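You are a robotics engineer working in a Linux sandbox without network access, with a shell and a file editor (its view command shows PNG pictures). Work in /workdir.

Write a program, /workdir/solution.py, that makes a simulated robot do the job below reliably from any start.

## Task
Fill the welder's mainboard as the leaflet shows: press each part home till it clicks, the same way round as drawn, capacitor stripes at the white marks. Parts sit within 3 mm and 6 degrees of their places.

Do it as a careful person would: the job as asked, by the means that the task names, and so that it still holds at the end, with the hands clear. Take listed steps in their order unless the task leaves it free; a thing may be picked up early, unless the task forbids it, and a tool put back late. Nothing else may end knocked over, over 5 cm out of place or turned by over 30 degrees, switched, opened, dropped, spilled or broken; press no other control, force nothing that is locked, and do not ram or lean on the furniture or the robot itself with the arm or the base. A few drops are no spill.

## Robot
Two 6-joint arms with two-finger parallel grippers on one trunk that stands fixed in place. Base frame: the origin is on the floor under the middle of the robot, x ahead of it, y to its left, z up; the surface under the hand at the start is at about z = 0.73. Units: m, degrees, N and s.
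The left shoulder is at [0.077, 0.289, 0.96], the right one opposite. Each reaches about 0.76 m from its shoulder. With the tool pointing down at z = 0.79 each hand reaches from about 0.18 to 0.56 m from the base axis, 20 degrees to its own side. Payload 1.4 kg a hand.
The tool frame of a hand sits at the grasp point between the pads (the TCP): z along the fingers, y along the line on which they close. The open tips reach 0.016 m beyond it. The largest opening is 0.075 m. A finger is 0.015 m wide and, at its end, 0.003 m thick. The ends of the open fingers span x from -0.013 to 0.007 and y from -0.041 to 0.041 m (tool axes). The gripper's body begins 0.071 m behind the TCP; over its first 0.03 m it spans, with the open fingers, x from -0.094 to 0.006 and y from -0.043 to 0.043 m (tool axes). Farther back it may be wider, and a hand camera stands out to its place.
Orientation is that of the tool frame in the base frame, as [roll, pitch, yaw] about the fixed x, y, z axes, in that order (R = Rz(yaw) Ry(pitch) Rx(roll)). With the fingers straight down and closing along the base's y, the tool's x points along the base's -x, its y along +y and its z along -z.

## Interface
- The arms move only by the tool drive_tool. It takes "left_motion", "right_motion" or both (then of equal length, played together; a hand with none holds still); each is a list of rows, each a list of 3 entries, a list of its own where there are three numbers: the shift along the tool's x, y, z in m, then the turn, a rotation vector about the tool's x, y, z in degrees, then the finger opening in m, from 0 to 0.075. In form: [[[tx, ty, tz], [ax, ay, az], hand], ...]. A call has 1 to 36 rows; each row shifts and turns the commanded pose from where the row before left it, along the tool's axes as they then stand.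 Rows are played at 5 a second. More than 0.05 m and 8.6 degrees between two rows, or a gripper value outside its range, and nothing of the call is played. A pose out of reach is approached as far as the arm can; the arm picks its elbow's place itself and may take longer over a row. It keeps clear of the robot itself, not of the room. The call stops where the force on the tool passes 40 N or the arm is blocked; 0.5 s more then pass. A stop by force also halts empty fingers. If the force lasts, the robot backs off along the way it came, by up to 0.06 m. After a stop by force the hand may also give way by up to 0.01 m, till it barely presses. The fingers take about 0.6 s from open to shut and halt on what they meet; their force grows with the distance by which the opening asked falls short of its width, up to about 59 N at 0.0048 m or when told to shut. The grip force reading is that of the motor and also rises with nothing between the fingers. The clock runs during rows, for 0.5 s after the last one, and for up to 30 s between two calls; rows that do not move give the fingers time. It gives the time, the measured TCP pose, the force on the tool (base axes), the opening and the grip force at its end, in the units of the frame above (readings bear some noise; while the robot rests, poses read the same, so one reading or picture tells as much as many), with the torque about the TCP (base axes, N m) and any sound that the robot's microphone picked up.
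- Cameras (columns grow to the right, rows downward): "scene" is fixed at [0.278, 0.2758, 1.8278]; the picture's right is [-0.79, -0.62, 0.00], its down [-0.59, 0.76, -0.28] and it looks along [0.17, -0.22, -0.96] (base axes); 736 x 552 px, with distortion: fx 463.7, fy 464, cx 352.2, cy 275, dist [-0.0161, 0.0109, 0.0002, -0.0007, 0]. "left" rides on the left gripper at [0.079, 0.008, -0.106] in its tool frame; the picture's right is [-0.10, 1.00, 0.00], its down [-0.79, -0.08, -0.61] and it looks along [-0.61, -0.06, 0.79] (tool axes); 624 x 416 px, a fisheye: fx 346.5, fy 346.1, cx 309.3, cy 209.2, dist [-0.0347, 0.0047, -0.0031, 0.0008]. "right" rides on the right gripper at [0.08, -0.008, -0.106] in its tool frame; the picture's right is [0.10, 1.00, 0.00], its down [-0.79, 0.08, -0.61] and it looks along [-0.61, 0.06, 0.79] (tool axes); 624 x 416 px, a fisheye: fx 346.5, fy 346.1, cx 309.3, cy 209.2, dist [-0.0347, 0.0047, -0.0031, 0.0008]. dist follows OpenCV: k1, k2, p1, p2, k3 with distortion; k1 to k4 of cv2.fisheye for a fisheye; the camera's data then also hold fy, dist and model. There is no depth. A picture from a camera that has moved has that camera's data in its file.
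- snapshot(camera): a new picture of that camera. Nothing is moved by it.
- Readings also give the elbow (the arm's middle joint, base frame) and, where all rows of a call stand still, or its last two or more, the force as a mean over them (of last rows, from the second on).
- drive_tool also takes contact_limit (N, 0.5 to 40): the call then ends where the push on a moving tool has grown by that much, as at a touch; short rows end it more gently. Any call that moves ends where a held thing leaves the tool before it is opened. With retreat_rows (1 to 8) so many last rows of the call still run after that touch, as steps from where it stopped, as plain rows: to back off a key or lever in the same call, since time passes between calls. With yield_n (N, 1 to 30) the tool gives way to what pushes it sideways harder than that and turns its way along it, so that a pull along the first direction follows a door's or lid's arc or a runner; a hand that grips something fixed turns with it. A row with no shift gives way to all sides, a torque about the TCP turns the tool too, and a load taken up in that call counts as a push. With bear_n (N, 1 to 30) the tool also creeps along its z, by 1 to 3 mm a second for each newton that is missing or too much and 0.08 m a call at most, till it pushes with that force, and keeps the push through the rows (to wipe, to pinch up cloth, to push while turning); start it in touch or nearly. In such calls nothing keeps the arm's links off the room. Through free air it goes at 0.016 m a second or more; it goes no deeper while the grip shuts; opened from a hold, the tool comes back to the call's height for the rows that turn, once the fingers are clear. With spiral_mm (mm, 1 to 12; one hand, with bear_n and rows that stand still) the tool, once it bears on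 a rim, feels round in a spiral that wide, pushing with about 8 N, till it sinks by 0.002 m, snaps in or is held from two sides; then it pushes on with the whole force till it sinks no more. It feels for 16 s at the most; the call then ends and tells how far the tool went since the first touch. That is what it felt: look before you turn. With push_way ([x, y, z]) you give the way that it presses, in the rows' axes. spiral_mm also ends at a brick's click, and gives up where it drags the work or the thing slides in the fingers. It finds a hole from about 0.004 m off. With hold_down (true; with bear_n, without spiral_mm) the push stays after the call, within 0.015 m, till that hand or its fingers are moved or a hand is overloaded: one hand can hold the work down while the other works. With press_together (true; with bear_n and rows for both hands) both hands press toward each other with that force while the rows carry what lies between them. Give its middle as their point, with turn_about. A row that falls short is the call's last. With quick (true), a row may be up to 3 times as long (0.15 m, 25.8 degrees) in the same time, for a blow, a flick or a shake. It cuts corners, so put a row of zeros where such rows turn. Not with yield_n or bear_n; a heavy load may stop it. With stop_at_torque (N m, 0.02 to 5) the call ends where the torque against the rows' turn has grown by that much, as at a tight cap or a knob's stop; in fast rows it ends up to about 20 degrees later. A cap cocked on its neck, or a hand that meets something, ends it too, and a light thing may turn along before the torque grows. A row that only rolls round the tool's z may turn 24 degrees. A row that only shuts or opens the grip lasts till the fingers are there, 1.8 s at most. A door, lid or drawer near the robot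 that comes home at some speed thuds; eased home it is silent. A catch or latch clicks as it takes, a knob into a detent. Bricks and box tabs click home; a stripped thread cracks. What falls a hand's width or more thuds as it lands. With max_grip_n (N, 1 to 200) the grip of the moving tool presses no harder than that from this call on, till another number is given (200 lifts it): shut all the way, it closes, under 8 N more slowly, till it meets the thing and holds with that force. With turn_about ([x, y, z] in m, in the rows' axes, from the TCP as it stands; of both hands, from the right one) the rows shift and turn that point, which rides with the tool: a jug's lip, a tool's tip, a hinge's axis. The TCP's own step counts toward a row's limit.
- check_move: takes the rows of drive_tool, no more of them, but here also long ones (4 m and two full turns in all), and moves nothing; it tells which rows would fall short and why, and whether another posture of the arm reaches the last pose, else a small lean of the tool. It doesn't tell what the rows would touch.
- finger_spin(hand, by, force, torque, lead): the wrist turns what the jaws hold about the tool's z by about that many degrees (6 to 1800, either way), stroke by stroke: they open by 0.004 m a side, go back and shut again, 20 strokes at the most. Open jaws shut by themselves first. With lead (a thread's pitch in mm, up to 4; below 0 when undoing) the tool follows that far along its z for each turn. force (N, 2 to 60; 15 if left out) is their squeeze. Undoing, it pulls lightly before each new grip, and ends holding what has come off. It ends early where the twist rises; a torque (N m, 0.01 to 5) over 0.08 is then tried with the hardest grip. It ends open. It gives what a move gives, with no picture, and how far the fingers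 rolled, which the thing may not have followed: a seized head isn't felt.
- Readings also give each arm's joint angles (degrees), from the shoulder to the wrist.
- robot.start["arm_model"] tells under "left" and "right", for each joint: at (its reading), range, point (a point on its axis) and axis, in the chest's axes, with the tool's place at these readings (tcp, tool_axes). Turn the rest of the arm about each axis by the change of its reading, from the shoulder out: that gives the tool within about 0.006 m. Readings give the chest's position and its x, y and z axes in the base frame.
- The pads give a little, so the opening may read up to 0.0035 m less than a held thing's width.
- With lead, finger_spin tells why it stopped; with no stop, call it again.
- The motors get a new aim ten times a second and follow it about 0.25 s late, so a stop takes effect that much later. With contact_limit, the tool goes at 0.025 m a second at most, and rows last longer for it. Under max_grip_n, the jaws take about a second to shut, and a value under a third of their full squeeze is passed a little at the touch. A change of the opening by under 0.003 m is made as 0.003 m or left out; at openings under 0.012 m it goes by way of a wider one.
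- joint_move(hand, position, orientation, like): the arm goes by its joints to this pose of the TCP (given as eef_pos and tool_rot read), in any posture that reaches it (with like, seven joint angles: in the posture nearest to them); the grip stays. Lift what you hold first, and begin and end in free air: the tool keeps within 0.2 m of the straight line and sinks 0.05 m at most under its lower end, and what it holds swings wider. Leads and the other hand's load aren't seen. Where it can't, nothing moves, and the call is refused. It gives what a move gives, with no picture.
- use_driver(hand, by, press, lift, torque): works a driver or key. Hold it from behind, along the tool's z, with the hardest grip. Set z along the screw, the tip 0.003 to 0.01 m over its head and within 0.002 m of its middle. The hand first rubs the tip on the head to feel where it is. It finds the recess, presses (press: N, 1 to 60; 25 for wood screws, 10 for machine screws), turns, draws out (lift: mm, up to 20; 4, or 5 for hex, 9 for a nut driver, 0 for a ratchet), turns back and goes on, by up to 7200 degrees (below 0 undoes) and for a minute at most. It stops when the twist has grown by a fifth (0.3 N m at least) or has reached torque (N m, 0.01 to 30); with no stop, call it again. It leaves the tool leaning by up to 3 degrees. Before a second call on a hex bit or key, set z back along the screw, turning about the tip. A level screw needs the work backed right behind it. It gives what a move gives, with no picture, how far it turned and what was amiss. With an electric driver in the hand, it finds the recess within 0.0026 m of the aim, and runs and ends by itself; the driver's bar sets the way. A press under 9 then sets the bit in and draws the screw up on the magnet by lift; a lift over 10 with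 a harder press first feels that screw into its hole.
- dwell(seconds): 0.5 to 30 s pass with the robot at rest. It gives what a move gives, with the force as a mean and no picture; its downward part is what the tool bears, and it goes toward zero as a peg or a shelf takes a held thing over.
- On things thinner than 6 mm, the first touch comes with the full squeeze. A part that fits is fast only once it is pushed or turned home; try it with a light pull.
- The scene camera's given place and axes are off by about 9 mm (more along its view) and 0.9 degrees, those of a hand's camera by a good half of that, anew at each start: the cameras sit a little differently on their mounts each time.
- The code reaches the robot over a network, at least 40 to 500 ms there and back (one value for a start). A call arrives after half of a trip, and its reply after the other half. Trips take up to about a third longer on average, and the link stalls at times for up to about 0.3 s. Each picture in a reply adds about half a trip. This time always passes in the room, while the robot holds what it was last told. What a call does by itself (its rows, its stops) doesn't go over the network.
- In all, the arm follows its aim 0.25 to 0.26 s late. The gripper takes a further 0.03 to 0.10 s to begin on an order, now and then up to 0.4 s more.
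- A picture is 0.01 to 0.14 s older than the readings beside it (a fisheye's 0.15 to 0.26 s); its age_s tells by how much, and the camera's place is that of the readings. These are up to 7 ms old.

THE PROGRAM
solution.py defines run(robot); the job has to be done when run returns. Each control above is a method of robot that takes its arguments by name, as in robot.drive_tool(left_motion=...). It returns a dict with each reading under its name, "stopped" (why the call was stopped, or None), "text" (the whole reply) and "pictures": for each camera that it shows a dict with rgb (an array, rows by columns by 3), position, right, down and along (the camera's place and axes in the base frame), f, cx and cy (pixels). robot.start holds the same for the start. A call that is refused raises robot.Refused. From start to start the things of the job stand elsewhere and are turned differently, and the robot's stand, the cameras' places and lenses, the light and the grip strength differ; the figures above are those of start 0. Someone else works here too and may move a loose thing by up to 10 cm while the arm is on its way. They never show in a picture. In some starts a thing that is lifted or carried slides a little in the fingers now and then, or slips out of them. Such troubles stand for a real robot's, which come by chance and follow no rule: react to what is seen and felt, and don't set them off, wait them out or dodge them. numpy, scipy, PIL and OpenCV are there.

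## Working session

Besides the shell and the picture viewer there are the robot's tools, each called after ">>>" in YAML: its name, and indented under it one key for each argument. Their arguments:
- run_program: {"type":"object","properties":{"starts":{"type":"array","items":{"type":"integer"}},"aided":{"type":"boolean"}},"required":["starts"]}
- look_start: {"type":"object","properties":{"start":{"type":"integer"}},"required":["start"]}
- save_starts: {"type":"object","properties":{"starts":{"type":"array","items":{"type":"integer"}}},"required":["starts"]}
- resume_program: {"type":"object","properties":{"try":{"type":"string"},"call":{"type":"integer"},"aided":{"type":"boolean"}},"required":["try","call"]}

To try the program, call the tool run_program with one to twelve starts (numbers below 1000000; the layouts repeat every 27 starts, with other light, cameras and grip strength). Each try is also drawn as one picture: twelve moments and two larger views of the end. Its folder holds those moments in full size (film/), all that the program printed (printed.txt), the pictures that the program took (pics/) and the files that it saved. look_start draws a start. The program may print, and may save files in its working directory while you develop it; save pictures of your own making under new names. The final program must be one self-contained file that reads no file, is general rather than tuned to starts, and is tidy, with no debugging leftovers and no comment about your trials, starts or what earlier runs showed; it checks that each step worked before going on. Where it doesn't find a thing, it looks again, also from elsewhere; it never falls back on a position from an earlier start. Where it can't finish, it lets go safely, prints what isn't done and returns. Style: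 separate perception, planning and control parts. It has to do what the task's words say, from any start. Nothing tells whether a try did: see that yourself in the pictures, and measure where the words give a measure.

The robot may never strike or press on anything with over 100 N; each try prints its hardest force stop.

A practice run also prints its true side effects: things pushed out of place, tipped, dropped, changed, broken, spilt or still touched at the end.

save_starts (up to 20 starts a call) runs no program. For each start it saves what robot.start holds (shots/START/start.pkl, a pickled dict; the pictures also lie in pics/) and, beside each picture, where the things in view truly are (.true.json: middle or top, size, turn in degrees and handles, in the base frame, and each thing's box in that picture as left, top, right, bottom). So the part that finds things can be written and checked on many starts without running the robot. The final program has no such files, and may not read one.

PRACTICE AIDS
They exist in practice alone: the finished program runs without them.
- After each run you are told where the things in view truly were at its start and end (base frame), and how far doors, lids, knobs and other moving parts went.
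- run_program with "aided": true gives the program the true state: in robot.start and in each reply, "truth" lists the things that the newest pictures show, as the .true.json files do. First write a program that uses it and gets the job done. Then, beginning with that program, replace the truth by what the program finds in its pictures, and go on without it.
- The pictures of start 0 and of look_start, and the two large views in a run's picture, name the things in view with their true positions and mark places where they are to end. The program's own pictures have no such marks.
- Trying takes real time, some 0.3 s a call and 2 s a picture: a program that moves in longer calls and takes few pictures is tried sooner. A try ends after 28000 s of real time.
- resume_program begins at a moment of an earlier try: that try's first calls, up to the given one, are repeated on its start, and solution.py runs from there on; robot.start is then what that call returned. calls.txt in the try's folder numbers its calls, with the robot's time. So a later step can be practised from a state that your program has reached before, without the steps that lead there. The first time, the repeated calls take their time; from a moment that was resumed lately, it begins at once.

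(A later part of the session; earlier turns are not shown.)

```bash
cd /workdir/dev; wc -l src/*.py; ls ../runs | tail -15
```

```text
   125 src/a_geometry.py
    93 src/b0_solids.py
   246 src/b1_shapes.py
   260 src/c0_render.py
   419 src/c1_view.py
   131 src/d_kinematics.py
   322 src/e_planning.py
   248 src/f_control.py
   464 src/g_job.py
  2308 total
016_start3
016_start4
016_start6
017_start10
017_start11
017_start12
017_start14
017_start15
017_start17
017_start18
017_start19
017_start5
017_start7
017_start8
017_start9
```

```bash
cd /workdir/dev; cat src/a_geometry.py src/b0_solids.py src/b1_shapes.py
```

```text
"""Fill the welder's mainboard in the order of its leaflet.

Geometry    rigid transforms
Shapes      the board, its parts and the hand, built from convex solids
Perception  those shapes rendered and fitted to the hand cameras' pictures
Arm model   kinematics, and their calibration against what the cameras see
Planning    grasps that can be reached and touch nothing else
Control     joint moves that make up for friction, and pushes of a set force
Job         survey, then pick, align, press and check each part

Lengths are in m and angles in radians, except in the shape tables (mm).
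"""
import contextlib
import itertools
import re

import cv2
import numpy as np
from scipy.spatial import ConvexHull
from scipy.spatial.transform import Rotation

MM = 0.001
DEG = np.pi / 180
UP = np.array([0.0, 0.0, 1.0])
HERE = np.eye(4)


# ---------------------------------------------------------------- Geometry

def turn(vector):
    """Rotation matrix of a rotation vector."""
    return cv2.Rodrigues(np.asarray(vector, float))[0]


def turn_vector(matrix):
    return Rotation.from_matrix(matrix).as_rotvec()


def pose(position=(0, 0, 0), rotation=None):
    result = np.eye(4)
    result[:3, 3] = position
    if rotation is not None:
        result[:3, :3] = rotation
    return result


def inverse(frame):
    return pose(-frame[:3, :3].T @ frame[:3, 3], frame[:3, :3].T)


def apply(frame, points):
    return np.asarray(points) @ frame[:3, :3].T + frame[:3, 3]


def step_pose(step):
    """Pose of a six-vector: shift, then rotation vector."""
    return pose(step[:3], turn(step[3:]))


def step_between(a, b):
    """Six-vector that leads from pose a to pose b, in the axes of a."""
    relative = inverse(a) @ b
    return np.r_[relative[:3, 3], turn_vector(relative[:3, :3])]


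def blend(a, b, share):
    return a @ step_pose(share * step_between(a, b))


def shifted(frame, shift):
    return pose(frame[:3, 3] + shift, frame[:3, :3])


def at_height(frame, height):
    return shifted(frame, UP * (height - frame[2, 3]))


def turned(frame, point, vector):
    """The frame turned about one of its points; the rotation vector is in the parent's axes."""
    centre, rotation = apply(frame, point), turn(vector) @ frame[:3, :3]
    return pose(centre - rotation @ point, rotation)


def upright(position, yaw):
    return pose(position, turn(UP * yaw))


def yaw_of(frame):
    return np.arctan2(frame[1, 0] - frame[0, 1], frame[0, 0] + frame[1, 1])


def tool_pose(position, yaw=0.0, tilt=0.0):
    """Fingers down, then tilted away from the robot and turned by yaw."""
    return pose(position, turn(UP * yaw) @ turn([0, np.pi - tilt, 0]))


def heading_of(tool):
    return np.arctan2(-tool[0, 1], tool[1, 1])


def tilt_of(tool):
    return np.arctan2(-tool[2, 0], -tool[2, 2])


def angle_between(a, b):
    return np.linalg.norm(step_between(a, b)[3:])


def spread(shift, angle):
    """Information matrix of independent errors in mm and degrees."""
    sigma = np.r_[np.broadcast_to(shift, 3) * MM, np.broadcast_to(angle, 3) * DEG]
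    return np.diag(sigma ** -2.0)


def adjoint(frame):
    """Matrix that takes a step in the frame's axes to the same step in its parent's."""
    result = np.zeros((6, 6))
    result[:3, :3] = result[3:, 3:] = frame[:3, :3]
    result[:3, 3:] = np.cross(frame[:3, 3], frame[:3, :3].T).T
    return result


def carried(information, frame):
    """Information on steps in the parent's axes, as information on steps in the frame's."""
    return adjoint(frame).T @ information @ adjoint(frame)


# ------------------------------------------------------------------ Shapes

class Shape:
    """Convex solids, each given as (corner points in mm, colour[, smooth axis]).

    The faces of a solid that look the same way form a patch of one colour;
    a round solid is one patch all round its smooth axis.
    """

    def __init__(self, solids, scale=1.0):
        self.planes, self.patches, self.hulls, colours, facings, axes = [], [], [], [], [], []
        for corners, colour, *smooth in solids:
            corners = np.asarray(corners, float) * scale * MM
            hull = ConvexHull(corners)
            planes = hull.equations[np.unique(hull.equations.round(5), axis=0, return_index=True)[1]]
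            axis = np.argmax(np.abs(planes[:, :3]) * [1, 1.01, 1.02], axis=1)
            side = 2 * axis + (planes[np.arange(len(planes)), axis] < 0)
            if smooth:
                side[axis != smooth[0]] = 6
            sides, patch = np.unique(side, return_inverse=True)
            self.planes.append(planes)
            self.patches.append(patch + len(colours))
            self.hulls.append(corners[hull.simplices])
            colours += [FIN_SHADE if colour == BRASS and s != 4 else colour for s in sides]
            facings += [planes[side == s, :3].mean(axis=0) for s in sides]
            axes += [np.eye(3)[smooth[0]] if s == 6 else np.zeros(3) for s in sides]
        self.colours = np.array(colours, np.float32)
        self.facings, self.axes = np.array(facings), np.array(axes)
        outlines = [edge_points(triangles, 40 * MM) for triangles in self.hulls]
        self.outline = np.vstack(outlines)
        self.starts = np.cumsum([0] + [len(points) for points in outlines[:-1]])

    def normals(self, eye):
        """The way each patch faces; a round one faces the eye."""
        across = eye - self.axes * (self.axes @ eye)[:, None]
        across /= np.linalg.norm(across, axis=1, keepdims=True) + 1e-9
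        return np.where(self.axes.any(axis=1, keepdims=True), across, self.facings)

    def skin(self, spacing):
        return np.vstack([edge_points(triangles, spacing) for triangles in self.hulls])


def edge_points(triangles, spacing):
    """Points along the edges of triangles, no farther apart than the spacing."""
    a, b = triangles.reshape(-1, 3), np.roll(triangles, 1, axis=1).reshape(-1, 3)
    counts = np.ceil(np.linalg.norm(b - a, axis=1) / spacing).astype(int)
    edge = np.repeat(np.arange(len(a)), counts + 1)
    share = np.concatenate([np.linspace(0, 1, count + 1) for count in counts])
    return np.unique((a[edge] + (b - a)[edge] * share[:, None]).round(6), axis=0)


def block(x, y, length, width, low, high, colour, bevel=0.0):
    half = np.array([length, width, high - low]) / 2
    signs = np.array(list(itertools.product((-1, 1), repeat=3)))
    insets = bevel * (1 - np.eye(3)) if bevel else np.zeros((1, 3))
    corners = np.vstack([signs * (half - inset) for inset in insets])
    return corners + [x, y, (low + high) / 2], colour


def circle(radius, count=20):
    angles = np.arange(count) * 2 * np.pi / count
    return radius * np.c_[np.cos(angles), np.sin(angles)]


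def post(x, y, levels, colour, count=20):
    """Upright round solid through (height, diameter) levels."""
    rings = [np.c_[circle(size / 2, count) + [x, y], np.full(count, z)] for z, size in levels]
    return np.vstack(rings), colour, 2


def rod(start, end, z, diameter, colour):
    """Round solid lying along x."""
    ring = circle(diameter / 2, 16) + [0, z]
    return np.vstack([np.c_[np.full(16, x), ring] for x in (start, end)]), colour, 0


def walls(x, y, length, width, thick, low, high, colour):
    """Four walls round an opening of this length and width."""
    return ([block(x + s * (length + thick) / 2, y, thick, width, low, high, colour) for s in (-1, 1)]
            + [block(x, y + s * (width + thick) / 2, length + 2 * thick, thick, low, high, colour)
               for s in (-1, 1)])


def collar(x, y, bore, thick, high, colour, count=16):
    inner, outer = circle(bore / 2, count), circle(bore / 2 + thick, count)
    pieces = [np.vstack([inner[[k - 1, k]], outer[[k - 1, k]]]) + [x, y] for k in range(count)]
    return [(np.vstack([np.c_[piece, np.full(4, z)] for z in (0, high)]), colour, 2) for piece in pieces]


def row(count, pitch):
    return (np.arange(count) - (count - 1) / 2) * pitch


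MAT, PCB, NAVY = (125, 160, 195), (45, 135, 70), (55, 75, 120)
BLACK, DARK, GREY, CHIP = (48, 48, 47), (42, 44, 46), (64, 65, 66), (45, 50, 56)
WHITE, METAL, SILVER, NICKEL = (230, 236, 240), (195, 195, 195), (195, 201, 204), (150, 158, 162)
GOLD, BRASS, FIN_SHADE, COPPER = (170, 135, 60), (168, 147, 85), (82, 76, 42), (170, 85, 35)
TEAL, ORANGE, YELLOW, RED = (68, 175, 168), (230, 138, 72), (203, 175, 48), (172, 62, 52)
BLUE, GREEN = (60, 82, 133), (75, 125, 82)
AMBER, HAZE, PAPER = (205, 198, 155), (185, 179, 141), (205, 205, 200)


def foot(length, width, pins, pitch, high=5.0):
    """The plug under a part; its bright pins mirror the mat."""
    return ([block(0, 0, length, width, 0, high, DARK)]
            + [block(x, 0, 3, width + 0.3, 0.4, 0.7 * high, MAT) for x in row(pins, pitch)])


def fuse():
    return [rod(-10.2, 10.2, 5, 9.5, WHITE)] + [rod(s * 10.2, s * 19, 5, 9.7, NICKEL)[:2] for s in (-1, 1)]


def cover():
    return walls(0, 0, 50.4, 48.6, 2.8, 0, 22, AMBER) + [block(0, 0, 50.4, 48.6, 20, 22, HAZE)]


def bridge():
    return foot(28, 21.5, 3, 9.1) + [
        block(0, 0, 34, 27.9, 5, 19.2, DARK, 2.2), block(0, 0, 28.4, 22.5, 18, 19.4, SILVER),
        post(0, 0, [(18.4, 8.4), (20.3, 6.4)], NICKEL, 10)]


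def relay():
    return foot(24, 17.8, 3, 7.6) + [block(0, 0, 30, 24.3, 4.9, 32.8, WHITE, 1)]


def terminal(poles, colour):
    length = 10 * poles + 3
    solids = foot(length - 5, 13, poles, 11.5 if poles == 2 else 8.1, 3.9)
    solids.append(block(0, 0, length, 18.8, 3.9, 23.2, colour, 1.5))
    for x in row(poles, 10):
        solids += [post(x, 3, [(22, 7), (23.4, 5.5)], SILVER, 10), block(x, -9.4, 6.7, 0.4, 8.2, 15.8, CHIP)]
    return solids


def snubber():
    return foot(34, 13, 4, 7.25, 4.7) + [block(0, 0, 40, 18.2, 4.7, 33.6, YELLOW, 1.7)]


def heat_sink():
    solids = walls(0, 0, 17, 5.8, 2.9, 0, 36, BRASS)
    for side in (-1, 1):
        solids += [block(x, side * 8.02, 1.55, 4.45, 0, 36, BRASS) for x in row(4, 7)]
        solids += [block(side * 13.75, y, 4.7, 1.55, 0, 36, BRASS) for y in row(3, 5)]
    return solids


def gate_card():
    return foot(48, 11, 6, 6.15, 5.5) + [
        block(0, 0, 51.3, 12.7, 5.5, 9.8, DARK), block(0, 3, 54, 1.6, 9.8, 43.3, RED),
        block(-12.5, -0.4, 18, 6.8, 11.9, 28.7, YELLOW, 1),
        block(13, 1.05, 18, 3.9, 12.5, 21.1, CHIP), block(13, 1.05, 18, 3.9, 24.2, 32.8, CHIP)]


def choke():
    def section(angle, thick, wide, offset=0.0):
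        across = circle(1, 16)[1::2]
        radius = 11.7 + thick * across[:, 0]
        return np.c_[radius * np.sin(angle) + offset * np.cos(angle), wide * across[:, 1],
                     27.05 - radius * np.cos(angle) + offset * np.sin(angle)]

    core = [(np.vstack([section((k + end) * np.pi / 6, 6.55, 6.4) for end in (0, 1)]), GREEN, 1) for k in range(12)]
    turns = [(np.vstack([section(angle, 6.6, 7.05, side) for side in (-1, 1)]), COPPER, 1)
             for angle in np.linspace(0.53, 2 * np.pi - 0.53, 25)]
    return foot(30, 16, 3, 9.8, 5.4) + [block(0, 0, 36.4, 21.6, 5.4, 7.4, DARK)] + core + turns


def transformer():
    return foot(38, 30, 4, 8.1, 4.7) + [
        block(0, 0, 44, 34.5, 4.7, 7.9, DARK), block(0, 0, 43.6, 15.2, 7.9, 41.9, GREY),
        block(0, 0, 27.4, 34.8, 11.8, 38.1, YELLOW, 3.9)]


def capacitor():
    profile = ((17.75, 0.8), (17.75, 49.7), (17.2, 50.15), (14, 50.15), (14, 0.8))
    stripe = [(r * np.sin(a), -r * np.cos(a), z) for a in row(4, 0.265) for r, z in profile]
    return [post(0, 0, [(0, 34.5), (0.3, 35), (49.7, 35), (50, 34.4)], BLUE, 28),
            post(0, 0, [(49, 28), (50.1, 28)], SILVER, 24), (stripe, WHITE, 2)]


def socket(length, width, pins, pitch, colour=BLACK):
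    """Socket for a foot of this size."""
    thick = 2.2 if colour == BLACK else 2.65
    length, width = length + 5.85 - 2 * thick, width + 5.95 - 2 * thick
    return (walls(0, 0, length, width, thick, 0, 5.1, colour) + [block(0, 0, length, width, 0, 0.3, (85, 85, 88))]
            + [block(x, 0, 2.95, 0.63 * width, 0, 0.5, GOLD) for x in row(pins, pitch)])


def ring():
    marks = [block(0, -25.1, 12.1, 7.8, 0, 0.1, WHITE), block(0, -20.3, 11.4, 1.7, 1.8, 8.1, WHITE)]
    return collar(0, 0, 36.2, 2.55, 6.8, BLACK) + marks


def transistor():
    return [block(0, 0, 15.7, 4.8, 0, 20.7, BLACK)]


def fuse_plate():
    return [block(0, 0, 49.8, 47.7, 0, 3, BLACK)]


def fuse_clips():
    return [solid for x in (-14, 14) for solid in (
        block(x, 0, 6.9, 11.1, 3, 5.9, COPPER), *(block(x, y, 6.9, 2.15, 3, 11.7, COPPER) for y in (-6.6, 6.6)))]


def cradle():
    """The rails and end stands that hold the board."""
    solids = []
    for s in (-1, 1):
        solids += [block(0, s * 103.3, 369.5, 4.4, -6, 1.7, METAL), block(0, s * 97.7, 369.5, 6.8, -6, -2.5, METAL),
                   block(s * 180, 0, 29.6, 227, -32, -25.5, NAVY), block(s * 164.2, 0, 12, 204.4, -25.5, -6, NAVY)]
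    return solids


def finger(side, barred):
    """One finger with its pad at y = 0; one of the two carries a cross bar."""
    def level(z, near, far, inner, outer, edge):
        return [(near, side * inner, z), (near, side * outer, z), (far, side * edge, z), (far, side * (edge + 3), z)]

    levels = [level(16, 6.5, -6.2, 0, 2.7, 0), level(-11.3, 7.2, -28.6, 0.3, 6.8, 0.5),
              level(-25, 7.5, -41.3, 1.5, 12, 1.55), level(-53, 8.2, -67.4, 2.5, 22.7, 3.2),
              [(x, side * y, -62.1) for x in (8, -90) for y in (3.9, 23.1)]]
    solids = [(lower + upper, GREY, 2) for lower, upper in zip(levels, levels[1:])]
    if barred:
        solids += [block(-41, side * 13.5, 98, 19.2, -69.8, -62.1, GREY),
                   block(0.55, side * -15.35, 13.4, 38.5, -75, -63.4, GREY)]
    return solids


class Gripper:
    """The shapes of one hand, in its tool frame."""

    def __init__(self, hand):
        barred = 1 if hand == "left" else -1
        self.fingers = {side: Shape(finger(side, side == barred)) for side in (-1, 1)}
        self.palm = Shape([block(-38.5, 0, 89, 74.8, -95, -75.9, GREY)])

    def pieces(self, opening):
        fingers = [(shape, pose((0, side * opening / 2, 0))) for side, shape in self.fingers.items()]
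        return fingers + [(self.palm, np.eye(4))]


class Kind:
    """A kind of part: x runs along it, z up from its foot, and its front faces -y.

    size: its outer measures. plug: those of the section that mates with the board.
    lean: degrees by which it is tipped along and across to enter.
    pinch: y and z of the point to hold it by. tips: how far above its foot the fingers end.
    rim, home: its foot's height over the board as it enters, and when seated.
    hollow: it goes over its socket, not into it. sided: its front differs from its back.
    """

    def __init__(self, shape, size, plug, lean, pinch, tips, rim=5, home=0, hollow=False, sided=False):
        self.base, self.attitude, self.rolls = self, HERE, 0
        self.pieces, self.outline = [(shape, HERE)], shape.outline
        self.size, self.plug, self.pinch = np.array(size) * MM, np.array(plug) * MM, np.r_[0, pinch] * MM
        self.tips, self.rim, self.home = tips * MM, rim * MM, home * MM
        self.lean, self.hollow, self.sided = lean, hollow, sided
        self.middle, self.round = UP * self.size[2] / 2, size[0] == size[1]
        sides = [turn([90 * DEG, 0, 0]) @ turn(UP * spin * DEG) for spin in range(0, 360, 45 if self.round else 90)]
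        toppled = [Toppled(self, roll) for roll in sides + [turn([np.pi, 0, 0])] if size[2] > 15]
        self.stances = [self] + [stance for stance in toppled if stance.steady]


class Toppled:
    """A kind of part as it rests on its side or its top; attitude is its own frame in a level one."""

    def __init__(self, base, roll):
        faces = ConvexHull((base.outline - base.middle) @ roll.T).equations
        face = faces[np.argmax(faces[:, 2] / faces[:, 3])]
        rotation = turn(np.cross(face[:3], -UP)) @ roll
        points = base.outline @ rotation.T
        self.size = np.ptp(points, axis=0)
        self.base, self.rolls, self.steady = base, 1 - round(roll[2, 2]), -face[2] > np.cos(10 * DEG)
        self.attitude = pose(-points.min(axis=0) - self.size * [0.5, 0.5, 0], rotation)
        self.pieces, self.outline = [(base.pieces[0][0], self.attitude)], apply(self.attitude, base.outline)
        self.middle, self.pinch = UP * self.size[2] / 2, apply(self.attitude, base.pinch)
        self.tips = self.pinch[2] - 10 * MM if self.pinch[2] > 15 * MM else MM
        self.round = base.round and self.rolls == 2


FUSE = Kind(Shape(fuse()), (38, 10, 10), (37, 0), (5, 0), (0, 5), 1, rim=10.7, home=5.9, hollow=True)
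COVER = Kind(Shape(cover()), (56, 54, 24), (51, 49), (3.5, 3.5), (0, 14), 5, rim=3, hollow=True)
BRIDGE = Kind(Shape(bridge(), 0.975), (34, 28, 19), (28, 22), (4.5, 7), (0, 14), 9.5)
RELAY = Kind(Shape(relay()), (30, 24, 34), (24, 18), (5, 8), (0, 21), 12)
TERMINAL_4 = Kind(Shape(terminal(4, TEAL)), (43, 19, 23), (38, 13), (3.5, 9), (0, 15), 10.5, rim=4.5, sided=True)
TERMINAL_2 = Kind(Shape(terminal(2, ORANGE)), (23, 19, 23), (18, 13), (6, 9), (0, 15), 10.5, rim=4.5, sided=True)
SNUBBER = Kind(Shape(snubber()), (40, 19, 34), (34, 13), (3.5, 10), (0, 20), 11)
HEAT_SINK = Kind(Shape(heat_sink()), (32, 20, 36), (17, 6), (6, 13), (0, 20), 9, rim=21, hollow=True)
CARD = Kind(Shape(gate_card()), (54, 13, 44), (48, 11), (3, 10), (2.7, 23), 12, sided=True)
CHOKE = Kind(Shape(choke(), 0.97), (37, 22, 46), (30, 16), (5.2, 9), (0, 27), 15)
TRANSFORMER = Kind(Shape(transformer()), (44, 36, 43), (38, 30), (4.2, 5.5), (0, 25), 13)
CAPACITOR = Kind(Shape(capacitor(), 0.985), (35, 35, 50), (0, 35), (0, 6), (0, 32), 20, rim=7, sided=True)
for _n, _k in list(globals().items()):  #dev
    if isinstance(_k, Kind):  #dev
        _k.name, _k.shape = _n.lower(), _k.pieces[0][0]  #dev
        for _i, _t in enumerate(_k.stances[1:]):  #dev
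            _t.name = f"{_k.name}/{_i}"  #dev


class Place:
    """Where a part belongs: mm to the right of the board's middle, and away from the robot."""

    def __init__(self, label, kind, right, away, solids):
        self.label, self.kind, self.shape = label, kind, Shape(solids)
        self.frame = pose((right * MM, away * MM, 0))
        self.seat = shifted(self.frame, UP * kind.home)


LEAFLET = [
    Place("F1", FUSE, -130, -46.5, fuse_clips()),
    Place("F2", FUSE, -130, -73.5, fuse_clips()),
    Place("F1 F2", COVER, -130, -60, fuse_plate()),
    Place("D1", BRIDGE, -40, 4, socket(28, 22, 3, 8.9)),
    Place("K2", RELAY, -92, 4, socket(24, 18, 3, 7.65)),
    Place("K1", RELAY, -140, 4, socket(24, 18, 3, 7.65)),
    Place("X1", TERMINAL_4, 68, -72, socket(38, 13, 4, 8.1, TEAL)),
    Place("X2", TERMINAL_2, 134, -72, socket(18, 13, 2, 11.4, ORANGE)),
    Place("C5", SNUBBER, -56, -62, socket(34, 13, 4, 7.25)),
    Place("C6", SNUBBER, 2, -62, socket(34, 13, 4, 7.25)),
    Place("Q1", HEAT_SINK, 12, 4, transistor()),
    Place("Q2", HEAT_SINK, 60, 4, transistor()),
    Place("G1", CARD, 126, 17, socket(48.4, 11.2, 6, 6.15, WHITE)),
    Place("G2", CARD, 126, -23, socket(48.4, 11.2, 6, 6.15, WHITE)),
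    Place("L1", CHOKE, 138, 66, socket(29.6, 15.8, 3, 9.6)),
    Place("T1", TRANSFORMER, 78, 66, socket(37.6, 29.7, 4, 8.1)),
    Place("C4", CAPACITOR, 18, 66, ring()),
    Place("C3", CAPACITOR, -34, 66, ring()),
    Place("C2", CAPACITOR, -86, 66, ring()),
    Place("C1", CAPACITOR, -138, 66, ring()),
]
BARE_BOARD = Shape([block(0, 0, 339.9, 200.2, -1.6, 0, PCB)])
CRADLE = Shape(cradle())
STAND = Shape([block(0, 20, 440, 40, 0, 300, PAPER)])
BOARD_HEIGHT = 30.5 * MM
KINDS = list(dict.fromkeys(place.kind for place in LEAFLET))
```

```bash
cd /workdir/dev; cat src/c0_render.py
```

```text
# -------------------------------------------------------------- Perception

class Lens:
    """A fisheye lens: points to pixels, and the ray of every pixel."""

    def __init__(self, data):
        self.focal = np.array([data["f"], data["fy"]])
        self.centre = np.array([data["cx"], data["cy"]])
        self.dist = np.array(data["dist"], float)
        self.size = np.array(data["rgb"].shape[1::-1])
        self.rays = {fine: self.grid(fine) for fine in (1, 2)}

    def bend(self, angle):
        return angle * np.polyval(np.r_[self.dist[::-1], 1], angle ** 2)

    def grid(self, fine):
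        columns, rows = (((np.arange(n * fine) + 0.5) / fine - 0.5) for n in self.size)
        pixels = np.stack(np.meshgrid(columns, rows), axis=-1)
        return np.ascontiguousarray(np.moveaxis(self.ray(pixels), -1, 0), np.float32)

    def ray(self, pixels):
        flat = (np.asarray(pixels) - self.centre) / self.focal
        radius = np.linalg.norm(flat, axis=-1, keepdims=True) + 1e-9
        angles = np.linspace(0, 1.4, 2000)
        angle = np.interp(radius, self.bend(angles), angles)
        return np.concatenate([flat / radius * np.sin(angle), np.cos(angle)], axis=-1)

    def project(self, points):
        radius = np.hypot(points[..., 0], points[..., 1]) + 1e-9
        angle = np.minimum(np.arctan2(radius, points[..., 2]), 1.4)
        return self.centre + self.focal * points[..., :2] * (self.bend(angle) / radius)[..., None]

    def flow(self, frame, points):
        """Pixel motion of a body's points for a small step of its pose."""
        seen = apply(frame, points)
        pixels = self.project(seen)
        slope = np.stack([self.project(seen + 1e-5 * axis) - pixels for axis in frame[:3, :3].T], -1) / 1e-5
        return np.concatenate([slope, np.cross(points[:, None], slope)], axis=-1)

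    def window(self, points, margin):
        """Left, top, right and bottom of the pixels that hold these points."""
        pixels = self.project(points)
        low = np.clip(np.floor(pixels.min(axis=0)) - margin, 0, self.size)
        high = np.clip(np.ceil(pixels.max(axis=0)) + margin, 0, self.size)
        return np.r_[low, high].astype(int)


class Body:
    """Shapes that move as one, with their pose in the camera's frame."""

    def __init__(self, pieces, frame):
        self.pieces = pieces
        self.frame = frame

    def points(self):
        return np.vstack([apply(self.frame @ place, shape.outline) for shape, place in self.pieces])


class Rendering:
    """Which patch of which body each ray of a window meets first."""

    def __init__(self, lens, bodies, window, up, fine):
        self.window, self.fine = window, fine
        left, top, right, bottom = window * fine
        self.rays = lens.rays[fine][:, top:bottom, left:right]
        self.nearness = np.zeros(self.rays.shape[1:], np.float32)
        self.patch = np.zeros(self.rays.shape[1:], np.int32)
        self.backdrop = None
        paints, lights, owners = [np.float32([MAT])], [[1.0]], [-1]
        for index, body in enumerate(bodies):
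            for shape, place in body.pieces:
                frame = body.frame @ place
                self.draw(lens, shape, frame, len(owners))
                paints.append(shape.colours)
                lights.append(shape.normals(inverse(frame)[:3, 3]) @ frame[:3, :3].T @ up)
                owners += [index] * len(shape.colours)
        self.paints = np.vstack(paints)
        shading = np.stack([np.interp(np.concatenate(lights), (-1, 0, 1), channel) for channel in SHADING], axis=1)
        self.colours = np.float32(self.paints * shading)
        self.owners = np.array(owners)

    def draw(self, lens, shape, frame, first):
        pixels = (lens.project(apply(frame, shape.outline)) - self.window[:2]) * self.fine
        size = self.patch.shape[::-1]
        lows = np.clip(np.minimum.reduceat(pixels, shape.starts) - 2 * self.fine, 0, size).astype(int)
        highs = np.clip(np.maximum.reduceat(pixels, shape.starts) + 3 * self.fine, 0, size).astype(int)
        eye = inverse(frame)[:3, 3]
        for solid in np.flatnonzero((highs > lows).all(axis=1)):
            planes = shape.planes[solid]
            height = planes[:, :3] @ eye + planes[:, 3]
            front = height > 0
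            if not front.any():
                continue
            area = np.s_[lows[solid, 1]:highs[solid, 1], lows[solid, 0]:highs[solid, 0]]
            rays = self.rays[(slice(None),) + area]
            slopes = (planes[:, :3] @ frame[:3, :3].T / -height[:, None]).astype(np.float32)
            flat = rays.reshape(3, -1)
            entries, exits = slopes[front] @ flat, slopes[~front] @ flat
            entry = entries.min(axis=0)
            hit = entry > np.maximum(exits.max(axis=0), self.nearness[area].ravel())
            mask = hit.reshape(rays.shape[1:])
            self.nearness[area][mask] = entry[hit]
            self.patch[area][mask] = first + shape.patches[solid][front][entries[:, hit].argmin(axis=0)]

    def coarse(self, values):
        return values[::self.fine, ::self.fine]

    def mask(self, index):
        return self.owners[self.coarse(self.patch)] == index

    def paint(self, colours):
        image = np.take(colours, self.patch, axis=0)
        if self.backdrop is not None:
            image += self.backdrop * (self.patch == 0)[..., None]
        if self.fine > 1:
            image = cv2.resize(image, None, fx=1 / self.fine, fy=1 / self.fine, interpolation=cv2.INTER_AREA)
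        return blurred(image, LENS_BLUR)

    def match_colours(self, image, slack):
        """Patch colours as this picture shows them, given so many pixels of misfit."""
        patch = self.patch
        inside = np.ones(patch.shape, np.uint8)
        inside[1:] &= patch[1:] == patch[:-1]
        inside[:, 1:] &= patch[:, 1:] == patch[:, :-1]
        depth = self.coarse(cv2.distanceTransform(inside, cv2.DIST_L2, 3)) / self.fine + 0.3
        weight = np.minimum(depth / (1.5 * slack), 1).ravel() ** 3
        labels = self.coarse(patch).ravel()
        area = np.bincount(labels, weight, len(self.colours))[:, None]
        stiffness = 6 * slack ** 2
        colours = self.colours.copy()
        self.match_backdrop(image - colours[0], (weight * (labels == 0)).reshape(depth.shape), slack)
        for _ in range(2):
            error = (image - self.paint(colours)).reshape(-1, 3)
            total = np.stack([np.bincount(labels, weight * e, len(colours)) for e in error.T], axis=1)
            colours += (total + stiffness * (self.colours - colours)) / (area + stiffness)
        return colours

    def match_backdrop(self, tint, weight, slack):
        """What no body covers is continued from the picture round it."""
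        stack = np.dstack([tint * weight[..., None], weight]).astype(np.float32)
        small = cv2.resize(stack, None, fx=0.25, fy=0.25, interpolation=cv2.INTER_AREA)
        small = blurred(small, 0.6 + 0.4 * slack) + 0.01 * blurred(small, 4 + slack)
        self.backdrop = cv2.resize(small[..., :3] / (small[..., 3:] + 1e-5), self.patch.shape[::-1])

    def nearest(self, reach):
        """Per pixel, the nearest body within reach and its distance."""
        key = np.floor(self.coarse(self.nearness) * 1000) * 64 + self.owners[self.coarse(self.patch)] + 1
        key = cv2.dilate(key.astype(np.float32), np.ones((2 * reach + 1,) * 2, np.uint8))
        return key % 64 - 1, 1000 / np.maximum(key // 64, 1)


LENS_BLUR = 0.85
# Red, green and blue light on faces that look down, sideways and up.
SHADING = ((0.3, 0.54, 1.0), (0.34, 0.58, 1.0), (0.4, 0.63, 1.0))


def blurred(image, sigma):
    return cv2.GaussianBlur(image, (0, 0), sigma, borderType=cv2.BORDER_REPLICATE)


def contrast(image, scale):
    """The picture's structure at one scale, free of slow changes in the light."""
    return blurred(image, scale) - blurred(image, 3 * scale + 1)


def crop(image, window):
    return image[window[1]:window[3], window[0]:window[2]]


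class Fit:
    """A body's pose as found in a picture, how certain it is and how well it matches."""

    def __init__(self, frame, information=None, likeness=0.0, support=0):
        self.frame = frame
        self.information = np.zeros((6, 6)) if information is None else information
        self.likeness = likeness
        self.support = support


class Picture:
    """A hand camera's picture, to which bodies are fitted."""

    def __init__(self, lens, rgb, up):
        self.lens, self.up = lens, up
        self.image = rgb.astype(np.float32)

    def compare(self, bodies, index, scale, margin=0):
        """Rendering round one body, with the picture and the model at this scale."""
        window = self.lens.window(bodies[index].points(), int(4 * scale + 6 + margin))
        size = window[2:] - window[:2]
        if size.min() < 12:
            return None
        view = Rendering(self.lens, bodies, window, self.up, 2 if size.prod() < 40000 and scale < 2 else 1)
        image = crop(self.image, window)
        model = view.paint(view.match_colours(image, scale + margin))
        return view, contrast(image, scale), contrast(model, scale)

    def fit(self, bodies, index, prior, scales, expected=None):
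        """Move one body till it matches the picture, from coarse scales to fine ones."""
        expected = bodies[index].frame if expected is None else expected
        for scale in scales:
            result = self.fit_once(bodies, index, expected, prior, scale)
            bodies[index].frame = result.frame
        return result

    def fit_once(self, bodies, index, expected, prior, scale):
        frame = bodies[index].frame
        compared = self.compare(bodies, index, scale)
        if compared is None:
            return Fit(frame)
        view, seen, model = compared
        owner, distance = view.nearest(int(1.5 * scale + 1.5))
        slope = np.stack([cv2.Sobel(model, -1, *order, scale=1 / 8) for order in ((1, 0), (0, 1))], axis=-1)
        strength = np.einsum("yxcd,yxcd->yx", slope, slope)
        usable = np.zeros(owner.shape, bool)
        stride = max(1, int(scale / 1.4))
        usable[2:-2:stride, 2:-2:stride] = True
        rows, columns = np.nonzero(usable & (owner == index) & (strength > (3.0 / scale) ** 2))
        if len(rows) < 20:
            return Fit(frame)
        thinning = len(rows) // 9000 + 1
        rows, columns = rows[::thinning], columns[::thinning]
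        rays = crop(np.moveaxis(self.lens.rays[1], 0, -1), view.window)[rows, columns]
        points = apply(inverse(frame), rays * distance[rows, columns, None])
        slope, strength, wanted = slope[rows, columns], strength[rows, columns], model[rows, columns]
        jacobian = slope @ self.lens.flow(frame, points)
        variance = 2.0 ** 2 + strength * (0.35 * scale) ** 2
        share = thinning * stride ** 2 / (25 * scale)
        for _ in range(8):
            pixels = (self.lens.project(apply(frame, points)) - view.window[:2]).astype(np.float32)
            found = cv2.remap(seen, pixels[:, None], None, cv2.INTER_LINEAR, borderMode=cv2.BORDER_REPLICATE)[:, 0]
            error = found - wanted
            weight = share / (variance + 0.25 * (error ** 2).sum(axis=1))
            weighted = (jacobian * weight[:, None, None]).reshape(-1, 6)
            information = weighted.T @ jacobian.reshape(-1, 6)
            gradient = weighted.T @ error.ravel() + prior @ step_between(expected, frame)
            frame = frame @ step_pose(-np.linalg.solve(information + prior, gradient))
        even = 1 / variance[:, None]
        likeness = (even * found * wanted).sum() / np.sqrt((even * found ** 2).sum() * (even * wanted ** 2).sum() + 1e-9)
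        return Fit(frame, information, likeness, len(rows) * thinning * stride ** 2)

    def slide(self, bodies, index, reach, scale):
        """Shift one body across the view, by up to reach pixels, to its best match."""
        compared = self.compare(bodies, index, scale, reach)
        if compared is None:
            return
        view, seen, model = compared
        owner, distance = view.nearest(int(1.5 * scale + 1.5))
        mine = owner == index
        if mine.sum() < 30:
            return
        seen, model = (image / np.sqrt(np.linalg.norm(image, axis=2, keepdims=True) + 4) for image in (seen, model))
        padded = cv2.copyMakeBorder(seen, *[reach] * 4, cv2.BORDER_CONSTANT)
        score = cv2.matchTemplate(padded, model * mine[..., None], cv2.TM_CCORR)
        shift = np.array(cv2.minMaxLoc(score)[3]) - reach
        middle = np.argwhere(mine).mean(axis=0)[::-1] + view.window[:2]
        move = (self.lens.ray(middle + shift) - self.lens.ray(middle)) * np.median(distance[mine])
        bodies[index].frame = shifted(bodies[index].frame, move)
```

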